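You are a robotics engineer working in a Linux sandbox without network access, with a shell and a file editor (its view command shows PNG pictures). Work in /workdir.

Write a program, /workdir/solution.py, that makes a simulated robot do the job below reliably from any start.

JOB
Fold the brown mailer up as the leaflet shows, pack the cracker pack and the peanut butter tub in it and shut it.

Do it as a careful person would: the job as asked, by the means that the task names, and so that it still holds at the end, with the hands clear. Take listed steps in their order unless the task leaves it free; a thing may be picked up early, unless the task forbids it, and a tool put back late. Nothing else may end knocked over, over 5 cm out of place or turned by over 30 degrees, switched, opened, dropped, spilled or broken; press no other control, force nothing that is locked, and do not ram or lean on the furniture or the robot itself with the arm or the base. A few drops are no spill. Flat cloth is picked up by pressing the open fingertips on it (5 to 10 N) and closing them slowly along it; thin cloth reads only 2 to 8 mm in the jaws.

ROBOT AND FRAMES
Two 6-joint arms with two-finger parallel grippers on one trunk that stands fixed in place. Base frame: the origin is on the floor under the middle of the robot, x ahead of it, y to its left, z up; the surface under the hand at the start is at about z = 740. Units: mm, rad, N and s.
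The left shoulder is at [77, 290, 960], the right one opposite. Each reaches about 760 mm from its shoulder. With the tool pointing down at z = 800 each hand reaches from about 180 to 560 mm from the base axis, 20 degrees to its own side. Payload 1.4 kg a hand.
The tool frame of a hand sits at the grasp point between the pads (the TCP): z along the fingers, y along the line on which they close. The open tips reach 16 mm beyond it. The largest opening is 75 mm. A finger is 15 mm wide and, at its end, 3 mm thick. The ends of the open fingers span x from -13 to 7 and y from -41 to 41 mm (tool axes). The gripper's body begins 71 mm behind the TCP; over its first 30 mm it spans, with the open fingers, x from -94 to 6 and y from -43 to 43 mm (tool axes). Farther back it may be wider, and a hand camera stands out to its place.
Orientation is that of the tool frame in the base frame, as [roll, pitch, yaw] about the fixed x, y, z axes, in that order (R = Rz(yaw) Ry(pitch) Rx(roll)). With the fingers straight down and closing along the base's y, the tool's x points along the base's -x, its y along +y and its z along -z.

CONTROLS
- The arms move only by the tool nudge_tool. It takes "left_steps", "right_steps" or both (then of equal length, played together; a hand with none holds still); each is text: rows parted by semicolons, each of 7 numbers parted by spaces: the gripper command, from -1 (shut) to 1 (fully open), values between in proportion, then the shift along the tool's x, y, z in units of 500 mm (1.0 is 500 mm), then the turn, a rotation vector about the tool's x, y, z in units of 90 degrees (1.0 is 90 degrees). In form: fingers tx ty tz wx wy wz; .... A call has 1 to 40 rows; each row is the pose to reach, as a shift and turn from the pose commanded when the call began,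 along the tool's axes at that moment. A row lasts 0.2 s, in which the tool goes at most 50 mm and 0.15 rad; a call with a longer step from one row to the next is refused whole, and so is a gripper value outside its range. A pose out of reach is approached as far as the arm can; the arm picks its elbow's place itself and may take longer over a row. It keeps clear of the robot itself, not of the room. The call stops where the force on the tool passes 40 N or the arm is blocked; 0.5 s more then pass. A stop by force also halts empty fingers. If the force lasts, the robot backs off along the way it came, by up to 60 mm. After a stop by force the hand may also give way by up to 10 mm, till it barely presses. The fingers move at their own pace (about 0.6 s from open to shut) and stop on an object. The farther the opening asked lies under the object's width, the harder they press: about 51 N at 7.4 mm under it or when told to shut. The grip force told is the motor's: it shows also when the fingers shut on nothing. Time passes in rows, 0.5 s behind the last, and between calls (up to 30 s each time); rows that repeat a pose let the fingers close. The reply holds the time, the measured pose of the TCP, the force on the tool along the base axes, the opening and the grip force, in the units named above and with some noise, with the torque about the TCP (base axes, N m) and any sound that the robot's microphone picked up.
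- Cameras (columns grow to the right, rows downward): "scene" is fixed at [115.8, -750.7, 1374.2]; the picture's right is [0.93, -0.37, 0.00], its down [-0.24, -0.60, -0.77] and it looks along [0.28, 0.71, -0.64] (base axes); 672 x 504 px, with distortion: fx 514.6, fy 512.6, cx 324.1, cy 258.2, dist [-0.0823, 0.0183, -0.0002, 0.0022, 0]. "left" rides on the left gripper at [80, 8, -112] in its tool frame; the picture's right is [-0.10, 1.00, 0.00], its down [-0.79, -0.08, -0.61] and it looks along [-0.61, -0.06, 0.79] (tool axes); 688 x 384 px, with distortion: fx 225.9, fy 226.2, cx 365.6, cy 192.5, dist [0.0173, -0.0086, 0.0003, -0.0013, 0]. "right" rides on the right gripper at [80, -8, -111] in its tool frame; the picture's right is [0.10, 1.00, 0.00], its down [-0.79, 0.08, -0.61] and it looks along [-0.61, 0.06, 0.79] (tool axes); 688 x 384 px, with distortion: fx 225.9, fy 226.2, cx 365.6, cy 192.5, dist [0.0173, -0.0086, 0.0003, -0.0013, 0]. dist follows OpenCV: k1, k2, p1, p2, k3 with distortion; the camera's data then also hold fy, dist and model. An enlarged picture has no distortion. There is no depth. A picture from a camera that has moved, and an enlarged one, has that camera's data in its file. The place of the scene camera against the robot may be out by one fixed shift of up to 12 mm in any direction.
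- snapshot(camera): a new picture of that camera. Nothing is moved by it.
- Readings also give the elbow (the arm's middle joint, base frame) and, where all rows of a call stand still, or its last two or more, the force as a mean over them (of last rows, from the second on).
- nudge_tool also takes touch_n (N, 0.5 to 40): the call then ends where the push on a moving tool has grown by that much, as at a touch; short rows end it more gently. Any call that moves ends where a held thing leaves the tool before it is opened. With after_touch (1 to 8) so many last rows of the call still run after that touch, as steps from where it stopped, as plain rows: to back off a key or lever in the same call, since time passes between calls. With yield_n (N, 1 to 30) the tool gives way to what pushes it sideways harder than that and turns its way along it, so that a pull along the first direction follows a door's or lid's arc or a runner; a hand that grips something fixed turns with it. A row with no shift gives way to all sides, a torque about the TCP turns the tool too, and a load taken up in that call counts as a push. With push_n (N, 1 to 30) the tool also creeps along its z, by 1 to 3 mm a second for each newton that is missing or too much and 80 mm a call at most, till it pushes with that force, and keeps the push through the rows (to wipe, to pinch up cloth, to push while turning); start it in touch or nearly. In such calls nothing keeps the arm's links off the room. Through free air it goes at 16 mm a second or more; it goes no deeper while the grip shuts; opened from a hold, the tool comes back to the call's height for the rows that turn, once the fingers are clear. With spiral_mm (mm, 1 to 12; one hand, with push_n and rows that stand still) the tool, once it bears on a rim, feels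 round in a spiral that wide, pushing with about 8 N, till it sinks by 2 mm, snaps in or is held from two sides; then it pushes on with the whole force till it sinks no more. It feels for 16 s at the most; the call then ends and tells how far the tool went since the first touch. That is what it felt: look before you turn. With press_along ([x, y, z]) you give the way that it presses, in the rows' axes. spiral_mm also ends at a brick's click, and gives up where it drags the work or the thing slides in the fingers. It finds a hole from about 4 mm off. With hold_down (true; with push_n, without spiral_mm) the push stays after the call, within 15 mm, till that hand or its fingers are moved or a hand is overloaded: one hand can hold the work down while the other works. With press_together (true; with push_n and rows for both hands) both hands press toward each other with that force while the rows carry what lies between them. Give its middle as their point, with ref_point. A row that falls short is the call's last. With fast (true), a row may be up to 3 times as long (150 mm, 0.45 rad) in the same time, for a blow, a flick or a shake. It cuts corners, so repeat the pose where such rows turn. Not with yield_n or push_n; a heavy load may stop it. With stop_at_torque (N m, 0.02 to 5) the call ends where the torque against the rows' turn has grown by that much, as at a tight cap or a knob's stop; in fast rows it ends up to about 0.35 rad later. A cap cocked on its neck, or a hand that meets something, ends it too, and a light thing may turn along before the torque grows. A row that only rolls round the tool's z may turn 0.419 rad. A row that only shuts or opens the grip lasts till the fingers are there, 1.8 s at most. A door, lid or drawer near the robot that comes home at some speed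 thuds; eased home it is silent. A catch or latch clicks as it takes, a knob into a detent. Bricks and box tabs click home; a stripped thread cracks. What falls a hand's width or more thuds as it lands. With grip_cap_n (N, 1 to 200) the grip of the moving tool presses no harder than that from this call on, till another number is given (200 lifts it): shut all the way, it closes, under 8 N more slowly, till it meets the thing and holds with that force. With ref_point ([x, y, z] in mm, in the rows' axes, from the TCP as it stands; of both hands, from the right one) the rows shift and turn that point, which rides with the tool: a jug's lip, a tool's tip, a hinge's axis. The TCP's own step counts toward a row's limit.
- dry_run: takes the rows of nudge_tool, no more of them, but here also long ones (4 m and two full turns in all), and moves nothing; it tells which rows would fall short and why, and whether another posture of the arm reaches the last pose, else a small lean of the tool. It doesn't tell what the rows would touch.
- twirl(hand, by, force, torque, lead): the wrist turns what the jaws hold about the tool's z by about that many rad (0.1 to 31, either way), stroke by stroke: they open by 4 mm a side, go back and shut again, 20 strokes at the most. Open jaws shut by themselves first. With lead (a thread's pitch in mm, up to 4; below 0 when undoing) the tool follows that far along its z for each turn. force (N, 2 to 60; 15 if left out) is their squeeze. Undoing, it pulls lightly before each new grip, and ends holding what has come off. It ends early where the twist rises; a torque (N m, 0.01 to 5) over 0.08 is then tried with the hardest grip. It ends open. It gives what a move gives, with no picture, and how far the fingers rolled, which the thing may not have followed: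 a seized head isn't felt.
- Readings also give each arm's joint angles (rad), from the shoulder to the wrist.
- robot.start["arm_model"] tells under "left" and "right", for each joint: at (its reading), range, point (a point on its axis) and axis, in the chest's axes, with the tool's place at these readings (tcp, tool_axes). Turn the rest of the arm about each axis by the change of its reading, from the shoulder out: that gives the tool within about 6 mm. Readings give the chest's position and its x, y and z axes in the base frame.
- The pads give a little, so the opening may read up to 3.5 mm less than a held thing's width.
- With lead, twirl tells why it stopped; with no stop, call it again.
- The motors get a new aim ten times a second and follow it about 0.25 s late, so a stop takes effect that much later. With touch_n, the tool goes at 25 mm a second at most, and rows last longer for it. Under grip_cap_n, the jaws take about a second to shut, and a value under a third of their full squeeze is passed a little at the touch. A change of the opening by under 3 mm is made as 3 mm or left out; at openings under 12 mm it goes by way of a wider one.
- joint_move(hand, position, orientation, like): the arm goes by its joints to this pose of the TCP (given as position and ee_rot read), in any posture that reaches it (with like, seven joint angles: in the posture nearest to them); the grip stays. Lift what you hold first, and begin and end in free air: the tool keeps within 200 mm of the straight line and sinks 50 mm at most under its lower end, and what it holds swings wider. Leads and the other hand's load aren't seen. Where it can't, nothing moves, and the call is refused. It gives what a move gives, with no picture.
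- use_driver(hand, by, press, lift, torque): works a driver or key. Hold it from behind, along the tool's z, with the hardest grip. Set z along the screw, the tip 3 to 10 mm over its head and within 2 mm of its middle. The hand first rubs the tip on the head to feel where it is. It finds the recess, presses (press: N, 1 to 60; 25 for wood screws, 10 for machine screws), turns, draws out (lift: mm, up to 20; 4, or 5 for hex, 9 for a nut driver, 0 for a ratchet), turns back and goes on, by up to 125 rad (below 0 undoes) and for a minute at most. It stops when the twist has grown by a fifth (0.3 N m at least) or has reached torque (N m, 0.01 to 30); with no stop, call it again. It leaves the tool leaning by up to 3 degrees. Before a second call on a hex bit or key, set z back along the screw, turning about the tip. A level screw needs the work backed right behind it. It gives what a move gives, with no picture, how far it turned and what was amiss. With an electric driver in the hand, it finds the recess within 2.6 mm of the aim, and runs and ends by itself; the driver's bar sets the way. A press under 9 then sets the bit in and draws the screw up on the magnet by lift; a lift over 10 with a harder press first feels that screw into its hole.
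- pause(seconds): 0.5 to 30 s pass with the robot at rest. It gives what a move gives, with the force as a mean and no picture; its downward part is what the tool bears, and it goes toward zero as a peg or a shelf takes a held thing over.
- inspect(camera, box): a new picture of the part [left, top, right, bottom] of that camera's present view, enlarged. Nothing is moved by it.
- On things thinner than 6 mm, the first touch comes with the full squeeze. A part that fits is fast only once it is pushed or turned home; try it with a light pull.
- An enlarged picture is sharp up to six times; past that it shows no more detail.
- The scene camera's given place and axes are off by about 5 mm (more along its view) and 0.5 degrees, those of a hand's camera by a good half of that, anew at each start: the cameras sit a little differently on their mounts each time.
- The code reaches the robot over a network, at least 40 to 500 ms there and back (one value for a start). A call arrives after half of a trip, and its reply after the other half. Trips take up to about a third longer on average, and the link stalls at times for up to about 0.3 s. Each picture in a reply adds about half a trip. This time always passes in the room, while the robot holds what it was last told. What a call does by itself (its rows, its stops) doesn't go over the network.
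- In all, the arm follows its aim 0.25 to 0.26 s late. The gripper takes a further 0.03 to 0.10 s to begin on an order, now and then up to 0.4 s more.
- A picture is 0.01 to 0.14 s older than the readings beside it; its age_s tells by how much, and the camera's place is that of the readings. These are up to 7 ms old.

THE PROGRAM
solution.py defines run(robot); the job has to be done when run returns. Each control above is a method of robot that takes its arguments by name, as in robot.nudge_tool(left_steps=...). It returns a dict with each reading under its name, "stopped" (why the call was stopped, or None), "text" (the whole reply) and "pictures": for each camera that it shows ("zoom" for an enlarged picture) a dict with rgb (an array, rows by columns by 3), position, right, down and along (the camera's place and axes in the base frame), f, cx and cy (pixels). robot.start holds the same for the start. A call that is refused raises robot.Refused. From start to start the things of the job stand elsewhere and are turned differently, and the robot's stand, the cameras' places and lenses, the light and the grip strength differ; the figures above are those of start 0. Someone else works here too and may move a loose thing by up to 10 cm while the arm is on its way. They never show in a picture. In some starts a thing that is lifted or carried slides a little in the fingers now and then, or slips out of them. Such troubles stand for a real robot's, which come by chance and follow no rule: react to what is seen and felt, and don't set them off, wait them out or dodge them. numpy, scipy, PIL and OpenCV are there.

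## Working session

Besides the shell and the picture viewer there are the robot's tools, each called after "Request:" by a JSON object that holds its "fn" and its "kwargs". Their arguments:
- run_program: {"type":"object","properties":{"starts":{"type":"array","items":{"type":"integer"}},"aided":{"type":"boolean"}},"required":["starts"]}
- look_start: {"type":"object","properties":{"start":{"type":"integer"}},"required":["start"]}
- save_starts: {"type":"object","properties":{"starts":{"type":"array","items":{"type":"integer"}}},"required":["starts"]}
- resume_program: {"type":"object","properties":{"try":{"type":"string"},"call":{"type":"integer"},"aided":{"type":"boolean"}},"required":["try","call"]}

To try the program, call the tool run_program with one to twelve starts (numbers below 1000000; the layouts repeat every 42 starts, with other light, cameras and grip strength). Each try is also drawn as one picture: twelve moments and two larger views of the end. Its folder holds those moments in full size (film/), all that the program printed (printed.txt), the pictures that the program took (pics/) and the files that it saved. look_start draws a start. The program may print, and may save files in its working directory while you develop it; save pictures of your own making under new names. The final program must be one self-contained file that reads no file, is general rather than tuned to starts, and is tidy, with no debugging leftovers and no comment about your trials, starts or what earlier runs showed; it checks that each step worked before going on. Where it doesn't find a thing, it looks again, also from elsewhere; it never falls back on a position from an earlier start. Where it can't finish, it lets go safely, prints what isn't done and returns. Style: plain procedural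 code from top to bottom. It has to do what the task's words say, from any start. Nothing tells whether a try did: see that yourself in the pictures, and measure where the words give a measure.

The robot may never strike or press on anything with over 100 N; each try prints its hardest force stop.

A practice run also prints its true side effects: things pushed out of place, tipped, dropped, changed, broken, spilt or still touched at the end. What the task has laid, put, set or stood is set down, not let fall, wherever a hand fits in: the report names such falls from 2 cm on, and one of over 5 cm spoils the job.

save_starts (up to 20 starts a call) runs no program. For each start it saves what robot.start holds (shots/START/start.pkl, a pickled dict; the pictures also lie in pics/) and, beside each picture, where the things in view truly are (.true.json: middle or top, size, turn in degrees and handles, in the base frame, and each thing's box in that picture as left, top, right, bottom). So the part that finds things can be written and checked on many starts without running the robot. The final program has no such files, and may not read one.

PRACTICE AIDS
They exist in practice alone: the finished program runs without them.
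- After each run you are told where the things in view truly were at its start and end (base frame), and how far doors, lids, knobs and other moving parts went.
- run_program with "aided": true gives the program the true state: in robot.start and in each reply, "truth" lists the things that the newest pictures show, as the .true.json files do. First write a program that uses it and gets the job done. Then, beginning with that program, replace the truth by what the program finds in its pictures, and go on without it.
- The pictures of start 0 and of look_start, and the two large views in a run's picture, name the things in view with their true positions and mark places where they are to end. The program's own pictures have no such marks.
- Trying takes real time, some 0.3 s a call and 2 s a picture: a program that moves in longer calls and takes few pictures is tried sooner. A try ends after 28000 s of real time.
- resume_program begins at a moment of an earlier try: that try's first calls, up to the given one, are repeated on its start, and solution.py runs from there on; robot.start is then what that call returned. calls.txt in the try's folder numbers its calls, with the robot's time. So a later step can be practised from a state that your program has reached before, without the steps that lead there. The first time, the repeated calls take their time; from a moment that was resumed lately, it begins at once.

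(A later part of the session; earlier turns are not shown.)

```bash
cd /workdir; wc -l src/*.py; cat dev/build.sh; cat src/z_run.py
```

```text
   60 src/a_geom.py
  141 src/b_model.py
  164 src/c_vision.py
  221 src/d_arm.py
  182 src/e_look.py
   90 src/f_hands.py
   70 src/g_survey.py
  237 src/h_walls.py
  151 src/i_roll.py
  198 src/j_goods.py
  185 src/k_lid.py
   56 src/z_run.py
 1755 total
#!/bin/bash
# dev/build.sh [until] [extra python]
cd /workdir; cat src/*.py dev/hooks.py > solution.py
[ -n "$1" ] && echo "RUN['until'] = '$1'" >> solution.py
[ -n "$2" ] && echo "$2" >> solution.py
python3 -c "exec(compile(open('solution.py').read(),'solution.py','exec'),{})" && python3 -m pyflakes solution.py 2>/dev/null | head


# ---------------------------------------------------------------- the job

def withdraw():
    """Sets down a good that is still held, lets go of any card and takes both hands clear."""
    for name in GOODS:
        if holding(name):
            set_aside(name)
    let_go(HANDS, 36)
    for hand in HANDS:
        move({hand: backed(aimed(hand), 60)}, step=15)
    for hand in HANDS:
        move({hand: spot(hand, 300, 330, 190, 30, frame=ON_TABLE)})


def run(robot):
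    begin(robot)
    still_to_do = 'folded, packed or shut'
    try:
        find_blank()
        survey((20, 130, 110, 80, 15, 0))
        places = {name: clear_away(name) for name in GOODS}
        square_blank()

        for hand in HANDS:
            fold_back_ear(hand)
        make_room_in_front()
        fold_front_wall()
        for hand in HANDS:
            fold_front_ear(hand)
        hold_back_wall()

        roll_side('right')
        change_holder()
        roll_side('left')
        leave_side_wall('right')
        measure()
        for hand in HANDS:
            press_top(hand)
        measure()

        still_to_do = 'packed or shut'
        for name, place in places.items():
            pack_good(name, place)

        still_to_do = 'shut'
        measure_lid({'lid': (-9, 9)})
        bend_wings()
        bend_flap()
        tuck_wings()
        shut_lid()
        print('The mailer is folded, packed and shut.')
    except (Failure, robot.Refused) as reason:
        print('The mailer is not %s: %s.' % (still_to_do, reason))
    withdraw()
```

```bash
cd /workdir; cat src/a_geom.py src/b_model.py src/c_vision.py
```

```text
import re

import cv2
import numpy as np
from scipy.optimize import least_squares
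from scipy.spatial.distance import cdist
from scipy.spatial.transform import Rotation

HANDS = ('left', 'right')
SIDE = {'left': 1.0, 'right': -1.0}
TABLE = 740.0
DOWN = np.diag([-1.0, 1.0, -1.0])
TIP = np.array([-3.0, 0.0, 16.0])
state = {}


# ---------------------------------------------------------------- poses

def pose(position=(0, 0, 0), rotation=np.eye(3)):
    T = np.eye(4)
    T[:3, :3], T[:3, 3] = rotation, position
    return T


def turn(axes, *degrees):
    """Rotation about the fixed axes named, in that order."""
    return Rotation.from_euler(axes, degrees if len(axes) > 1 else degrees[0], degrees=True).as_matrix()


def spin(vector):
    return cv2.Rodrigues(np.asarray(vector, float))[0]


def rotvec(R):
    return Rotation.from_matrix(R).as_rotvec()


def inverse(T):
    return pose(-T[:3, :3].T @ T[:3, 3], T[:3, :3].T)


def carry(T, points):
    return np.asarray(points, float) @ T[:3, :3].T + T[:3, 3]


def between(A, B, t):
    return pose(A[:3, 3] + t * (B[:3, 3] - A[:3, 3]), A[:3, :3] @ spin(t * rotvec(A[:3, :3].T @ B[:3, :3])))


def apart(A, B):
    return np.linalg.norm(A[:3, 3] - B[:3, 3]), np.linalg.norm(rotvec(A[:3, :3].T @ B[:3, :3]))


def twist(T):
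    return np.r_[T[:3, 3], rotvec(T[:3, :3])]


def untwist(x):
    return pose(x[:3], spin(x[3:6]))


# ---------------------------------------------------------------- the mailer
# Mailer frame: origin under the middle of the floor panel, u towards the lid, v to the left, z up.

CARD = 3.0


def both_halves(half):
    return half + [(u, -v) for u, v in half[::-1]]


def make_panels():
    """name: (parent, point on the crease, its axis, outline in the flat blank)."""
    notch = [(-134.5 + 10.5 * np.cos(a), 10.5 * np.sin(a)) for a in np.radians([15, 45, 70, 90])]
    corner = [(304.7 + 20 * np.sin(a), 72 + 20 * np.cos(a)) for a in np.radians([0, 30, 60, 90])]
    panels = {
        'floor': (None, (0, 0), (0, 0), both_halves([(-66.5, 108.3), (66.5, 108.3)])),
        'front': ('floor', (-66.5, 0), (0, 1), both_halves(notch + [(-134.5, 105), (-66.5, 105)])),
        'back': ('floor', (66.5, 0), (0, -1), both_halves([(66.5, 105), (135.5, 105)])),
        'lid': ('back', (135.5, 0), (0, -1), both_halves([(135.5, 97), (264, 97)])),
        'flap': ('lid', (264, 0), (0, -1), both_halves([(264, 92)] + corner))}
    ear = [(68.5, 105), (68.5, 162.5), (72.5, 166.5), (117, 166.5), (129.5, 141), (132, 105)]
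    inner = [(62.5, 184.1), (60.5, 250), (48, 250), (45.5, 253), (24.5, 253), (22, 250)]
    wing = [(136.5, 97), (138, 106), (143, 117), (152, 128), (165, 139), (178, 148), (191, 156), (235, 156), (256, 97)]
    for hand, s in SIDE.items():
        for name, parent, v, outline in (
                ('front ear', 'front', 105, [(-u, v) for u, v in ear]),
                ('back ear', 'back', 105, ear),
                ('outer', 'floor', 108.3, [(-67.3, 108.3), (-67.3, 177.3), (67.3, 177.3), (67.3, 108.3)]),
                ('top', hand + ' outer', 177.3, [(-62.5, 177.3), (-62.5, 184.1), (62.5, 184.1), (62.5, 177.3)]),
                ('inner', hand + ' top', 184.1, inner + [(-u, v) for u, v in inner[::-1]]),
                ('wing', 'lid', 97, wing)):
            panels[hand + ' ' + name] = (parent, (0, s * v), (s, 0), [(a, s * b) for a, b in outline])
    return panels


PANELS = make_panels()
NAMES = list(PANELS)
SLOTS = [[(a * 21, b * 99), (a * 49, b * 99), (a * 49, b * 103.5), (a * 21, b * 103.5)] for a in (1, -1) for b in (1, -1)]


def panel_poses(folds):
    """Where each panel is in the mailer frame, for crease angles in degrees."""
    poses = {'floor': np.eye(4)}
    for name in NAMES[1:]:
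        parent, point, axis, _ = PANELS[name]
        R, p = spin(np.radians(folds.get(name, 0.0)) * np.r_[axis, 0.0]), np.r_[point, CARD / 2]
        poses[name] = poses[parent] @ pose(p - R @ p, R)
    return poses


def make_rim(spacing=5.0):
    """Points along all panel rims: panel, place, outward normal, and the crease it lies on (0: a cut edge)."""
    rows = []
    for k, name in enumerate(NAMES):
        creases = [(j, PANELS[n]) for j, n in enumerate(NAMES) if j and name in (n, PANELS[n][0])]
        for loop, sign in [(PANELS[name][3], 1)] + [(slot, -1) for slot in SLOTS if k == 0]:
            loop = np.array(loop, float)
            sign *= np.sign(cv2.contourArea(loop.astype(np.float32), oriented=True))
            for a, b in zip(loop, np.roll(loop, -1, 0)):
                length = np.linalg.norm(b - a)
                count = int(round(length / (spacing if len(loop) > 4 or length > 30 else spacing / 2)))
                normal = sign * np.array([b[1] - a[1], a[0] - b[0]]) / length
                for p in a + np.outer((np.arange(count) + 0.5) / max(count, 1), b - a):
                    on = [j for j, (_, point, axis, _) in creases
                          if abs((p - point) @ normal) < 0.2 and abs(normal @ axis) < 0.01]
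                    rows.append(np.r_[k, p, normal, on[0] if on else 0])
    rows = np.array(rows)
    zeros = np.zeros((len(rows), 1))
    return rows[:, 0].astype(int), np.c_[rows[:, 1:3], zeros], np.c_[rows[:, 3:5], zeros], rows[:, 5].astype(int)


def make_sheet():
    """Map of the flat blank, 2 cells a millimetre, holding each panel's number plus one."""
    sheet = np.zeros((1100, 1100), np.uint8)
    for k, name in enumerate(NAMES):
        cv2.fillPoly(sheet, [np.int32((np.array(PANELS[name][3]) + (160, 275)) * 32)], k + 1, shift=4)
    return sheet


RIM_PANEL, RIM_POINT, RIM_NORMAL, RIM_CREASE = make_rim()
SHEET = make_sheet()


def hangs_on(name, crease):
    return name is not None and (name == crease or hangs_on(PANELS[name][0], crease))


def first_hit(eye, points, poses, skip=None):
    """For rays from eye through points: the share of the way at which card is met, and which panel (-1: none)."""
    nearest, panel = np.full(len(points), np.inf), np.full(len(points), -1)
    for k, name in enumerate(NAMES):
        back = inverse(poses[name])
        e, ray = carry(back, eye), (points - eye) @ back[:3, :3].T
        for level in (0.3, CARD - 0.3):
            t = (level - e[2]) / np.where(np.abs(ray[:, 2]) < 1e-6, 1e-6, ray[:, 2])
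            cell = np.clip((e[:2] + t[:, None] * ray[:, :2] + (160, 275)) * 2 + 0.5, 0, 1099).astype(int)
            hit = (SHEET[cell[:, 1], cell[:, 0]] == k + 1) & (t > 0) & (t < nearest)
            if skip is not None:
                hit &= skip != k
            nearest[hit], panel[hit] = t[hit], k
    return nearest, panel


def visible_edges(eye, folds, only):
    """The rim points of the panels named that show as edges from eye: panel, place in the blank, and direction in the blank."""
    poses = panel_poses(folds)
    stack = np.array([poses[n] for n in NAMES])
    local_eye = np.array([carry(inverse(T), eye) for T in stack])[RIM_PANEL]
    side_seen = ((local_eye - RIM_POINT) * RIM_NORMAL).sum(1) > 0
    bent = np.array([True] + [abs(folds.get(n, 0.0)) > 40 for n in NAMES[1:]])[RIM_CREASE]
    wanted = bent & np.isin(NAMES, only)[RIM_PANEL]
    chosen, points = [], []
    for level, face_seen in ((CARD, local_eye[:, 2] > CARD), (0.0, local_eye[:, 2] < 0)):
        index = np.nonzero((face_seen | side_seen) & wanted & ((RIM_CREASE == 0) | (level == 0)))[0]
        chosen.append(index)
        points.append(RIM_POINT[index] + (0, 0, level))
    chosen, points = np.concatenate(chosen), np.vstack(points)
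    panel = RIM_PANEL[chosen]
    placed = np.einsum('nij,nj->ni', stack[panel, :3, :3], points) + stack[panel, :3, 3]
    share = first_hit(eye, placed, poses, skip=panel)[0]
    free = (1 - share) * np.linalg.norm(placed - eye, axis=1) < 1.0
    return panel[free], points[free], np.cross((0, 0, 1), RIM_NORMAL[chosen[free]])


# ---------------------------------------------------------------- the hand

def hand_parts(opening):
    """Corners of the convex pieces of a hand, in its tool frame."""
    def block(x, y, z):
        return [(a, b, c) for a in x for b in y for c in z]

    parts = [block((-94, 7), (-46, 46), (-72, -101)), block((-80, -8), (-35, 35), (-101, -260)),
             block((-10, 105), (-25, 25), (-135, -100))]
    for s in (1, -1):
        def layer(x, thickness, z):
            return block(x, (s * opening / 2, s * (opening / 2 + thickness)), (z,))
        neck, root = layer((-22, 6), 7, -17), layer((-62, 7), 21, -52)
        parts += [layer((-8, 3), 3, 16) + neck, neck + root, root + layer((-94, 7), 23, -64) + layer((-94, 7), 23, -73)]
    return [np.array(part, float) for part in parts]


# ---------------------------------------------------------------- pictures

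def given_pose(picture):
    axes = np.array([picture['right'], picture['down'], picture['along']]).T
    return pose(picture['position'], Rotation.from_matrix(axes).as_matrix())


def prepare(picture):
    """A picture without distortion, with its camera pose, log colours and the slopes of brightness and hue."""
    K = np.array([[picture['f'], 0, picture['cx']], [0, picture.get('fy', picture['f']), picture['cy']], [0, 0, 1.0]])
    rgb = np.ascontiguousarray(picture['rgb'])
    if picture.get('dist') is not None:
        rgb = cv2.undistort(rgb, K, np.array(picture['dist'], float))
    log = np.log(cv2.GaussianBlur(rgb.astype(np.float32), (0, 0), 0.8) + 6)
    hue = log[..., 0] - log[..., 2]
    hidden = cv2.dilate(np.uint8(rgb.max(2) == 0), np.ones((5, 5)))
    layers = [log.mean(2), cv2.GaussianBlur(hue, (0, 0), 0.8)]
    slopes = [cv2.Sobel(a, cv2.CV_32F, dx, 1 - dx, scale=1 / 8) for a in layers for dx in (1, 0)]
    return {'rgb': rgb, 'K': K, 'pose': given_pose(picture), 'log': log, 'hue': hue,
            'hidden': hidden.astype(np.float32), 'slopes': np.dstack(slopes)}


def hide(view, parts, margin):
    """Marks the pixels covered by convex pieces, given in the camera's frame, as hidden."""
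    mask = np.zeros(view['hidden'].shape, np.uint8)
    for corners in parts:
        if corners[:, 2].min() > 8:
            cv2.fillConvexPoly(mask, cv2.convexHull(np.int32(np.clip(pixels(view, corners), -9000, 9000))), 1)
    view['hidden'] = np.maximum(view['hidden'], cv2.dilate(mask, np.ones((2 * margin + 1,) * 2)))


def pixels(view, points):
    """Pixels of points given in the camera's frame."""
    p = points @ view['K'].T
    return p[..., :2] / np.maximum(p[..., 2:], 1.0)


def sample(image, where, outside=0.0):
    where = np.asarray(where, np.float32)
    grid = where if where.ndim == 3 else where[:, None]
    values = cv2.remap(image, grid, None, cv2.INTER_LINEAR, borderValue=(outside,) * 4)
    return values if where.ndim == 3 else values[:, 0]


def edge_strength(view, where, normal):
    """From 0 to 1: how clearly the picture has an edge across normal at these pixels."""
    g = sample(view['slopes'], where)
    nx, ny = normal[:, :1], normal[:, 1:]
    across = np.hypot((g[..., 0] * nx + g[..., 1] * ny) / 0.05, (g[..., 2] * nx + g[..., 3] * ny) / 0.025)
    along = np.hypot((g[..., 0] * ny - g[..., 1] * nx) / 0.05, (g[..., 2] * ny - g[..., 3] * nx) / 0.025)
    clear = np.maximum(across - 1.5 * along, 0) ** 2
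    return clear / (1 + clear) * (1 - sample(view['hidden'], where, 1.0))


def place_edges(view, edges, mailer, folds):
    """Edge points in the mailer's and the camera's frame, their pixels, and their normals in the picture."""
    panel, points, tangents = edges
    poses = panel_poses(folds)
    stack = np.array([poses[n] for n in NAMES])[panel]
    inside = np.einsum('nij,nj->ni', stack[:, :3, :3], points) + stack[:, :3, 3]
    seen = carry(mailer, inside)
    where = pixels(view, seen)
    along = pixels(view, seen + np.einsum('nij,nj->ni', stack[:, :3, :3], tangents) @ mailer[:3, :3].T) - where
    scale = np.maximum(np.linalg.norm(along, axis=1), 1e-9)
    return inside, seen, where, along[:, ::-1] * (1, -1) / scale[:, None], np.minimum(scale, 1.5), poses


def edges_in_view(view, mailer, folds, only=NAMES):
    edges = visible_edges(inverse(mailer)[:3, 3], folds, only)
    seen, where = place_edges(view, edges, mailer, folds)[1:3]
    keep = (seen[:, 2] > 20) & (sample(view['hidden'], where, 1.0) < 0.5)
    return [a[keep] for a in edges]


def edge_support(view, mailer, folds, only=NAMES, slack=1.5):
    """Edge strength met by each visible rim point, the weight of each and its pixel."""
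    edges = edges_in_view(view, mailer, folds, only)
    if not len(edges[0]):
        return np.zeros(0), np.zeros(0), np.zeros((0, 2))
    where, normal, scale = place_edges(view, edges, mailer, folds)[2:5]
    offsets = np.linspace(-slack, slack, 5)[None, :, None]
    return edge_strength(view, where[:, None] + offsets * normal[:, None], normal).max(1), scale, where


def fit_mailer(view, mailer, folds, free, prior, start, only=NAMES):
    """Draws the mailer's rims onto the picture's edges.

    mailer is its expected pose in the camera's frame, free the creases that may change, prior the information
    matrix of the shift, turn and crease angles (degrees). Gives the pose, the folds and the picture's information.
    """
    x = np.array(start, float)
    moved = np.array([[hangs_on(n, crease) for crease in free] for n in NAMES], float).reshape(len(NAMES), -1)
    information = np.zeros_like(prior)

    def current():
        return mailer @ untwist(x), {**folds, **{n: folds.get(n, 0.0) + d for n, d in zip(free, x[6:])}}

    for width in (5, 3, 2, 1.3, 1):
        edges = edges_in_view(view, *current(), only)
        if len(edges[0]) < 20:
            break
        offsets = np.arange(-3 * width - 1, 3 * width + 1.01, max(0.5, width / 6))
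        for _ in range(3):
            T, now = current()
            inside, seen, where, normal, scale, poses = place_edges(view, edges, T, now)
            strength = edge_strength(view, where[:, None] + offsets[None, :, None] * normal[:, None], normal)
            bell = np.exp(-0.5 * (offsets / width) ** 2)
            belief = strength ** 2 * bell
            total = belief.sum(1) + 1e-9
            shift = belief @ offsets / total
            weight = scale * total / (total + 0.03 * bell.sum()) / (4 * (1 + 0.25 * width ** 2))
            slope = normal * np.diag(view['K'])[:2] / seen[:, 2:]
            slope = np.c_[slope, -(slope * seen[:, :2]).sum(1) / seen[:, 2]] @ T[:3, :3]
            columns = [slope, np.cross(inside, slope)]
            for j, name in enumerate(free):
                axis = poses[name][:3, :3] @ np.r_[PANELS[name][2], 0.0]
                arm = inside - carry(poses[name], np.r_[PANELS[name][1], CARD / 2])
                columns.append((np.radians(np.cross(axis, arm) * slope).sum(1) * moved[edges[0], j])[:, None])
            J = np.hstack(columns)
            information = J.T @ (J * weight[:, None])
            x += 1.3 * np.linalg.solve(information + prior, J.T @ (weight * shift) - prior @ x)
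    return *current(), information


def edge_maps(view, blur):
    """Blurred edge strength for eight directions, stacked one under the other."""
    if ('maps', blur) not in view:
        g, maps = view['slopes'], []
        for a in np.arange(8) * np.pi / 8:
            nx, ny = np.float32([np.cos(a), np.sin(a)])
            across = np.hypot((g[..., 0] * nx + g[..., 1] * ny) / 0.05, (g[..., 2] * nx + g[..., 3] * ny) / 0.025)
            along = np.hypot((g[..., 0] * ny - g[..., 1] * nx) / 0.05, (g[..., 2] * ny - g[..., 3] * nx) / 0.025)
            clear = np.maximum(across - 1.5 * along, 0) ** 2
            strength = (clear / (1 + clear)) ** 2 * (1 - view['hidden'])
            near = cv2.GaussianBlur(cv2.dilate(strength, np.ones((3, 3))), (0, 0), blur)
            maps.append(near - cv2.GaussianBlur(near, (0, 0), 4 * blur))
        view['maps', blur] = maps
    return view['maps', blur]


def rate_poses(view, mailer, folds, changes, blur, only=NAMES):
    """How well the rims meet edges for each change of the mailer's pose (in the mailer's frame)."""
    edges = [a[::2] for a in visible_edges(inverse(mailer)[:3, 3], folds, only)]
    inside, _, _, normal, scale, _ = place_edges(view, edges, mailer, folds)
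    direction = np.int32(np.round(np.arctan2(normal[:, 1], normal[:, 0]) * 8 / np.pi)) % 8
    poses, score = mailer @ np.asarray(changes), np.zeros(len(changes))
    for k, image in enumerate(edge_maps(view, blur)):
        points = inside[direction == k]
        if len(points):
            seen = points @ poses[:, :3, :3].transpose(0, 2, 1) + poses[:, None, :3, 3]
            score += sample(image, pixels(view, seen)) @ scale[direction == k]
    return score


def best_few(scores, places, count, distance):
    chosen = []
    for k in np.argsort(-scores):
        if all(np.linalg.norm(places[k] - places[j]) > distance for j in chosen):
            chosen.append(k)
            if len(chosen) == count:
                break
    return chosen
```

```bash
cd /workdir; cat src/d_arm.py src/e_look.py
```

```text
# ---------------------------------------------------------------- the arms
# state['x'] holds all that is estimated from pictures, state['P'] its covariance: for each arm its joint offsets,
# sag, joint gains, base and camera mount errors; the scene camera's error; the mailer's x, y and turn.

JOINT_RANGE = np.array([[-2.58, 2.58], [-1.535, 2.059], [0.035, 3.054], [-1.535, 1.535], [0.035, 3.106], [-2.059, 2.059]])
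JOINT_STIFFNESS = np.array([80, 80, 80, 10, 10, 10.0])
LINK_WEIGHT = np.array([14.4, 9.6, 4.6, 3.9, 7.8])
STRAIGHT_ELBOW = 0.45
WRIST_TO_TCP = np.array([44.0, 0.0, 166.3])
BLOCK = {'left': slice(0, 30), 'right': slice(30, 60), 'scene': slice(60, 66), 'mailer': slice(66, 69)}
MM_DEG = np.array([1, 1, 1, np.pi / 180, np.pi / 180, np.pi / 180])
ARM_MEAN = np.r_[np.zeros(6), 0, 0.05, 0.12, 0.4, 0.4, 0.4, np.zeros(18)]
ARM_SPREAD = np.r_[1, 1.5, 1.5, 3, 2.5, 3.5, 0.01, 0.08, 0.1, 0.4, 0.6, 0.6, 0.5, 0.4, 0.6, 0.6, 0.4, 0.2,
                   4, 4, 3, 0.4, 0.7, 0.1, 2, 2, 2, 0.3, 0.3, 0.3]


class Failure(Exception):
    pass


def arm_chain(hand, q):
    """The tool's pose at joint angles q, with a point on each joint's axis and that axis."""
    s = SIDE[hand]
    R, p, points, axes = np.eye(3), np.array([60, 300 * s, 960.0]), [], []
    for link, axis, angle in (((0, 0, 0), (0, 0, -s), q[0]), ((20, 0, 0), (0, 1, 0), q[1]),
                              ((0, 0, 264), (0, 1, 0), q[2]), ((-60, 0, 245), (0, 1, 0), q[3] - np.pi / 2),
                              ((74, 0, 0), (0, 0, s), q[4] - np.pi / 2), ((0, 0, 0), (-s, 0, 0), q[5])):
        p = p + R @ link
        points.append(p)
        axes.append(R @ axis)
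        R = R @ spin(np.multiply(axis, angle))
    R = R @ [[0, 0, 1], [0, 1, 0], [-1, 0, 0]]
    return pose(p + R @ WRIST_TO_TCP, R), np.array(points), np.array(axes)


def joints_for(hand, T):
    """Joint angles that give the tool pose T, or come as near as the arm's length allows."""
    s = SIDE[hand]
    wrist = T[:3, 3] - T[:3, :3] @ WRIST_TO_TCP - (60, 300 * s, 960)
    heading = np.arctan2(wrist[1], wrist[0])
    R = spin([0, 0, -heading]) @ T[:3, :3]
    pitch, swing = np.arctan2(-R[2, 2], R[0, 2]), np.arcsin(np.clip(R[1, 2], -1, 1))
    across = (spin([0, pitch, 0]) @ spin([0, 0, swing])).T @ R[:, 1]
    out, up = np.hypot(*wrist[:2]) - 20 - 74 * np.cos(pitch), wrist[2] + 74 * np.sin(pitch)
    upper, fore = 264.0, np.hypot(245, 60)
    elbow = np.arccos(np.clip((out ** 2 + up ** 2 - upper ** 2 - fore ** 2) / (2 * upper * fore), -1, 0.99))
    shoulder = np.arctan2(out, up) - np.arctan2(fore * np.sin(elbow), upper + fore * np.cos(elbow))
    elbow += np.arctan2(60, 245)
    return np.array([-s * heading, shoulder, elbow, pitch - shoulder - elbow + np.pi / 2, np.pi / 2 + s * swing,
                     -s * np.arctan2(across[2], across[1])])


def joint_margin(hand, T):
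    q = joints_for(hand, T)
    return min((q - JOINT_RANGE[:, 0]).min(), (JOINT_RANGE[:, 1] - q).min(), q[2] - STRAIGHT_ELBOW)


def joint_errors(hand, q, errors):
    T, p, axes = arm_chain(hand, q)
    centres = np.array([(p[1] + p[2]) / 2, (p[2] + p[3]) / 2, (p[3] + p[4]) / 2, p[4], carry(T, (-30, 0, -100))])
    lever = (centres[None] - p[:, None]) / 1000
    load = np.triu(lever[..., 0] * axes[:, 1:2] - lever[..., 1] * axes[:, :1], -1) @ LINK_WEIGHT
    return np.radians(errors[0] + errors[1] * load + errors[2] * (q - (0.5, 0.5, 1.5, 0.8, 1.5, 0.5)))


def base_error(hand, errors):
    base = pose((60, 300 * SIDE[hand], 960))
    return base @ untwist(errors[3] * MM_DEG) @ inverse(base)


def true_tool(hand, reading, x=None):
    """Where the tool truly is when the robot reads this pose."""
    errors, q = (state['x'] if x is None else x)[BLOCK[hand]].reshape(5, 6), joints_for(hand, reading)
    return base_error(hand, errors) @ arm_chain(hand, q + joint_errors(hand, q, errors))[0]


def reading_for(hand, T):
    """The pose to command so that the tool truly gets to T."""
    errors = state['x'][BLOCK[hand]].reshape(5, 6)
    goal = joints_for(hand, inverse(base_error(hand, errors)) @ T)
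    q = goal - joint_errors(hand, goal - joint_errors(hand, goal, errors), errors)
    return arm_chain(hand, np.clip(q, JOINT_RANGE[:, 0] + 0.015, JOINT_RANGE[:, 1] - 0.015))[0]


def pressing(hand, T, force, point=TIP):
    """The pose to aim at so that the soft arm, held at T, pushes with this force (base axes) at a point of the tool."""
    q = joints_for(hand, T)
    _, points, axes = arm_chain(hand, q)
    torques = np.cross(axes, (carry(T, point) - points) / 1000) @ force
    return arm_chain(hand, q + torques / JOINT_STIFFNESS)[0]


def reading(hand):
    reply = state['reply']
    return pose(reply[hand + '_position'], Rotation.from_euler('xyz', reply[hand + '_ee_rot']).as_matrix())


def tool(hand):
    return true_tool(hand, reading(hand))


def aimed(hand):
    return true_tool(hand, state['command'][hand])


def begin(robot):
    state.update(robot=robot, reply=robot.start, opening={hand: 75.0 for hand in HANDS}, folds={}, latched=set(), unsure=set(), clicks=0,
                 x=np.r_[ARM_MEAN, ARM_MEAN, np.zeros(6), 360, 0, 0], random=np.random.default_rng(0),
                 P=np.diag(np.r_[ARM_SPREAD, ARM_SPREAD, 8, 8, 8, 0.5, 0.5, 0.5, 70, 90, 30] ** 2))
    state['command'] = {hand: reading(hand) for hand in HANDS}
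    state['mount'] = {hand: inverse(reading(hand)) @ given_pose(robot.start['pictures'][hand]) for hand in HANDS}


# ---------------------------------------------------------------- moving

def on_the_way(hand, A, B, share):
    """A pose on the straight line from A to B; wide turns are made as the joints would make them."""
    T = between(A, B, share)
    if apart(A, B)[1] > 0.5 and share < 1:
        T[:3, :3] = arm_chain(hand, (1 - share) * joints_for(hand, A) + share * joints_for(hand, B))[0][:3, :3]
    return T


def plan_rows(paths, step):
    """One command and opening a row, taking the hands together through their lists of true poses and openings."""
    rows = {hand: [(state['command'][hand], state['opening'][hand])] for hand in paths}
    at = {hand: (aimed(hand), state['opening'][hand]) for hand in paths}
    for k in range(max(len(path) for path in paths.values())):
        to = {hand: path[min(k, len(path) - 1)] for hand, path in paths.items()}
        gaps = np.array([apart(at[hand][0], to[hand][0]) for hand in paths])
        count = max(1, int(np.ceil((gaps / (step, min(0.13, step / 100))).max() - 0.01)))
        for share in np.arange(1, count + 1) / count:
            goals = {hand: reading_for(hand, on_the_way(hand, at[hand][0], to[hand][0], share)) for hand in paths}
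            parts = int(max(np.divide(apart(rows[hand][-1][0], T), (48, 0.145)).max() for hand, T in goals.items())) + 1
            for hand, T in goals.items():
                opening = at[hand][1] + share * (to[hand][1] - at[hand][1])
                rows[hand] += [(between(rows[hand][-1][0], T, (i + 1) / parts), opening) for i in range(parts)]
        at = to
    return {hand: line[1:] for hand, line in rows.items()}


def with_openings(hand, path):
    """A pose, or a list of poses and (pose, opening) pairs, as a list of pairs."""
    opening, pairs = state['opening'][hand], []
    for item in path if isinstance(path, list) else [path]:
        T, opening = item if isinstance(item, tuple) else (item, opening)
        pairs.append((T, opening))
    return pairs


def play(rows, options):
    """Sends up to 40 rows for each hand. Gives the number of rows that were played before any stop."""
    steps = {}
    for hand, line in rows.items():
        back = inverse(state['command'][hand])
        numbers = [np.r_[opening / 37.5 - 1, twist(back @ T) / np.repeat([500, np.pi / 2], 3)] for T, opening in line]
        steps[hand + '_steps'] = '; '.join(' '.join('%.5f' % n for n in row) for row in numbers)
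    reply = state['reply'] = state['robot'].nudge_tool(**steps, **options)
    last = re.search(r'(?:stopped in|as far as the arm can:) row (\d+)', (reply['stopped'] or '') + reply['text'])
    done = int(last[1]) if last else len(line)
    state['clicks'] += reply['text'].count('click')
    for hand, line in rows.items():
        state['command'][hand], state['opening'][hand] = line[done - 1]
    for hand in HANDS:
        if reply['stopped'] or hand + ' hand out of reach' in reply['text']:
            state['command'][hand] = reading(hand)
            state['unsure'].add(hand)
    return done


def move(paths, step=40.0, **options):
    """Plays a path for each hand named, in steps of so many millimetres. Gives False if a hand was blocked."""
    rows = plan_rows({hand: with_openings(hand, path) for hand, path in paths.items()}, step)
    waiting = {hand: (state['command'][hand], state['opening'][hand]) for hand in HANDS if hand not in paths}
    while len(next(iter(rows.values()))):
        done = play({hand: line[:40] for hand, line in rows.items()}, options)
        rows = {hand: line[done:] for hand, line in rows.items()}
        stopped = state['reply']['stopped']
        blocked = bool(stopped) and 'held thing' not in stopped or 'would meet' in state['reply']['text']
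        if stopped or 'out of reach' in state['reply']['text']:
            goals = {**(waiting if stopped else {}), **{hand: line[0] for hand, line in rows.items() if line and not blocked}}
            if goals:
                play(plan_rows({hand: [(true_tool(hand, T), opening)] for hand, (T, opening) in goals.items()}, 10), {})
        if blocked:
            return False
    return True


def resync(hands):
    """After a stop the robot's command is only known roughly; in free air a move by the joints sets it anew."""
    for hand in hands:
        T = state['command'][hand]
        if hand in state['unsure'] or apart(T, reading(hand))[0] > 10:
            try:
                state['reply'] = state['robot'].joint_move(
                    hand=hand, position=T[:3, 3].tolist(), like=list(state['reply'][hand + '_joint angles']),
                    orientation=Rotation.from_matrix(T[:3, :3]).as_euler('xyz').tolist())
                state['unsure'].discard(hand)
            except state['robot'].Refused:
                pass


def pause(seconds):
    state['reply'] = state['robot'].pause(seconds=seconds)


def set_grip(hand, opening, newtons=200):
    """Opens or shuts a hand where it stands, and gives the opening that it then reads."""
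    move({hand: [(aimed(hand), opening)] * 5}, grip_cap_n=newtons)
    return state['reply'][hand + '_opening']


def settle(goals, tolerance=1.5, tries=3):
    """Works off the joints' friction: corrects the aim till the fingertips stand at their goals."""
    for _ in range(tries):
        misses = {hand: carry(goal, TIP) - carry(tool(hand), TIP) for hand, goal in goals.items()}
        off = {hand: miss for hand, miss in misses.items() if np.linalg.norm(miss) > tolerance}
        if not off:
            return
        move({hand: pose(0.8 * np.clip(miss, -8, 8)) @ aimed(hand) for hand, miss in off.items()})

# ---------------------------------------------------------------- keeping track of the mailer

def mailer_pose(x=None):
    east, north, heading = (state['x'] if x is None else x)[BLOCK['mailer']]
    return pose((east, north, TABLE), spin([0, 0, np.radians(heading)]))


def camera_pose(view, x=None):
    x, camera = state['x'] if x is None else x, view['camera']
    if camera == 'scene':
        return view['pose'] @ untwist(x[BLOCK['scene']] * MM_DEG)
    mount = state['mount'][camera]
    return true_tool(camera, view['pose'] @ inverse(mount), x) @ mount @ untwist(x[BLOCK[camera]][24:] * MM_DEG)


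def mailer_in(view, x=None):
    return inverse(camera_pose(view, x)) @ mailer_pose(x)


def arm_parts(hand):
    """Convex pieces of a whole arm, in the base frame."""
    T = tool(hand)
    points = arm_chain(hand, joints_for(hand, T))[1]
    cube = np.array([(a, b, c) for a in (-1, 1) for b in (-1, 1) for c in (-1, 1)]) * 38.0
    links = [np.vstack([a + cube, b + cube]) for a, b in zip(points[:4], points[1:5])]
    return [carry(T, part) for part in hand_parts(state['reply'][hand + '_opening'])] + links


def open_view(picture, camera):
    """A prepared picture in which the robot's own parts are marked as hidden."""
    view = dict(prepare(picture), camera=camera)
    back = inverse(camera_pose(view))
    for hand in HANDS:
        if hand == camera:
            mount = inverse(state['mount'][hand])
            parts = [carry(mount, part) for part in hand_parts(state['reply'][hand + '_opening'])]
        else:
            parts = [carry(back, part) for part in arm_parts(hand)]
        hide(view, parts, int(view['K'][0, 0] / (32 if hand == camera else 100)))
    return view


def take_view(camera):
    return open_view(state['robot'].snapshot(camera=camera)['pictures'][camera], camera)


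def expectation(view):
    """The mailer's expected pose in the camera's frame, its slopes by the estimate, and the covariance of its error."""
    x, expected = state['x'], mailer_in(view)
    slopes = np.zeros((6, len(x)))
    for k in np.r_[BLOCK[view['camera']], BLOCK['mailer']]:
        slopes[:, k] = twist(inverse(expected) @ mailer_in(view, x + 0.01 * (np.arange(len(x)) == k))) / 0.01
    noise = np.diag((np.array([0.4, 0.4, 0.4, 0.05, 0.05, 0.05]) * MM_DEG) ** 2)
    if view['camera'] != 'scene':
        wrist = np.vstack([np.cross(np.eye(3), -inverse(expected)[:3, 3]).T, np.eye(3)])
        noise += wrist @ wrist.T * np.radians(0.2) ** 2
    return expected, slopes, slopes @ state['P'] @ slopes.T + noise


def search_poses(view, expected, spread, only):
    """The few most promising shifts and turns of the mailer within a wide spread."""
    root, random = np.linalg.cholesky(spread), state['random']
    points, shrink = random.normal(size=(3000, 6)) * 1.2, 0.3
    for blur in (7, 4, 2):
        changes = np.tile(np.eye(4), (len(points), 1, 1))
        changes[:, :3, 3], changes[:, :3, :3] = points @ root.T[:, :3], Rotation.from_rotvec(points @ root.T[:, 3:]).as_matrix()
        scores = rate_poses(view, expected, state['folds'], changes, blur, only)
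        scores = scores / (abs(scores).max() + 1e-9) - 0.006 * (points ** 2).sum(1)
        if blur > 2:
            points = np.repeat(points[np.argsort(-scores)[:40]], 40, axis=0) + shrink * random.normal(size=(1600, 6))
            shrink *= 0.4
    return points[best_few(scores, points, 3, 0.6)] @ root.T


def match_view(view, only=NAMES, near=None):
    """Fits the panels named to a view, letting the folded creases give a little. near: a pose to start from."""
    folds = state['folds']
    free = [name for name in folds if name not in state['latched']]
    expected, slopes, spread = expectation(view)
    prior = np.diag(np.r_[np.zeros(6), np.full(len(free), 3.0 ** -2)])
    prior[:6, :6] = np.linalg.inv(spread)
    blur = view['K'][0, 0] * np.sqrt(np.trace(spread[:3, :3])) / np.linalg.norm(expected[:3, 3])
    starts = [np.zeros(6) if near is None else twist(inverse(expected) @ near)]
    if near is None and blur > 4:
        starts += list(search_poses(view, expected, spread, only))
    matches = []
    for start in starts:
        found, angles, information = fit_mailer(view, expected, folds, free, prior, np.r_[start, np.zeros(len(free))], only)
        strength, weight, _ = edge_support(view, found, angles, only)
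        change = twist(inverse(expected) @ found)
        surprise = change @ prior[:6, :6] @ change
        matches.append({'score': strength @ weight - 0.5 * surprise, 'support': strength @ weight / (weight.sum() + 10),
                        'surprise': surprise, 'pose': found, 'folds': angles, 'change': change, 'slopes': slopes,
                        'spread': spread, 'left_over': np.linalg.inv(information + prior)})
    return max(matches, key=lambda match: match['score'])


def absorb(match):
    """Takes a match into the estimate."""
    gain = state['P'] @ match['slopes'].T @ np.linalg.inv(match['spread'])
    state['x'] = state['x'] + gain @ match['change']
    state['P'] = state['P'] - gain @ (match['spread'] - match['left_over'][:6, :6]) @ gain.T
    state['folds'] = match['folds']


def loosen(shift, degrees):
    """The mailer may have moved by about this much."""
    state['P'] = state['P'] + np.diag(np.r_[np.zeros(66), shift, shift, degrees] ** 2)


def forget_mailer(place, spread):
    block = BLOCK['mailer']
    state['x'][block], state['P'][block], state['P'][:, block] = place, 0, 0
    state['P'][block, block] = np.diag(np.square(spread))


def search_blank(view):
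    """The best match of the flat blank anywhere in front of the robot, and the place that it started from."""
    grid = np.array([(x, y) for x in range(230, 500, 10) for y in range(-230, 231, 10)], float)
    found = []
    for heading in range(-56, 57, 7):
        forget_mailer((360, 0, heading), (1, 1, 1))
        changes = inverse(mailer_pose()) @ [pose((x, y, TABLE), mailer_pose()[:3, :3]) for x, y in grid]
        scores = rate_poses(view, mailer_in(view), {}, changes, 6)
        found += [(scores[k], *grid[k], heading) for k in best_few(scores, grid, 3, 35)]
    found = np.array(found)
    matches = []
    for k in best_few(found[:, 0], found[:, 1:] * (1, 1, 3), 5, 40):
        forget_mailer(found[k, 1:], (18, 18, 5))
        matches.append((match_view(view), found[k, 1:]))
    return max(matches, key=lambda pair: pair[0]['score'])


def without(creases):
    return [name for name in NAMES if not any(hangs_on(name, crease) for crease in creases)]


def evidence(views, poses, folds, only):
    """How much of the pictures' edges these folds explain; rims that fall on one another count once."""
    total = 0.0
    for view, T in zip(views, poses):
        strength, weight, where = edge_support(view, T, folds, only)
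        crowd = np.exp(-cdist(where, where, 'sqeuclidean') / 12.5) @ weight
        total += (strength - 0.3) @ (weight / np.maximum(crowd, 1.25))
    return total


def fit_views(views, ranges):
    """Places the mailer by its steady panels, tries each angle of the creases in ranges, then fits all together."""
    x, P, pending = state['x'], state['P'], list(ranges)
    matches = [match_view(view, without(pending)) for view in views]
    best = max(matches, key=lambda match: match['score'])
    absorb(best)
    poses = [(match if match is best else match_view(view, without(pending)))['pose'] for view, match in zip(views, matches)]
    for name, (low, high) in ranges.items():
        pending.remove(name)
        trials = [{**state['folds'], name: angle} for angle in np.arange(low, high + 1, 3.0)]
        state['folds'] = max(trials, key=lambda folds: evidence(views, poses, folds, without(pending)))
    state.update(x=x, P=P)
    supports = []
    for view, T in zip(views, poses):
        match = match_view(view, near=T)
        absorb(match)
        supports.append(match['support'] if match['surprise'] < 40 else 0.0)
    return np.mean(supports)


def look(ranges=None, cameras=HANDS):
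    """Finds the mailer anew. ranges: creases to be measured, each with the least and greatest angle it may have."""
    views = [take_view(camera) for camera in cameras]
    before, results = {key: state[key] for key in ('x', 'P', 'folds')}, []
    for shift, degrees in ((0, 0), (20, 7), (55, 18)):
        state.update(before)
        loosen(shift, degrees)
        support = fit_views(views, ranges or {})
        results.append((support - shift / 2000, {key: state[key] for key in before}))
        if support > 0.58:
            break
    support, best = max(results, key=lambda result: result[0])
    state.update(best if support > 0.33 else before)
    return support > 0.33
```

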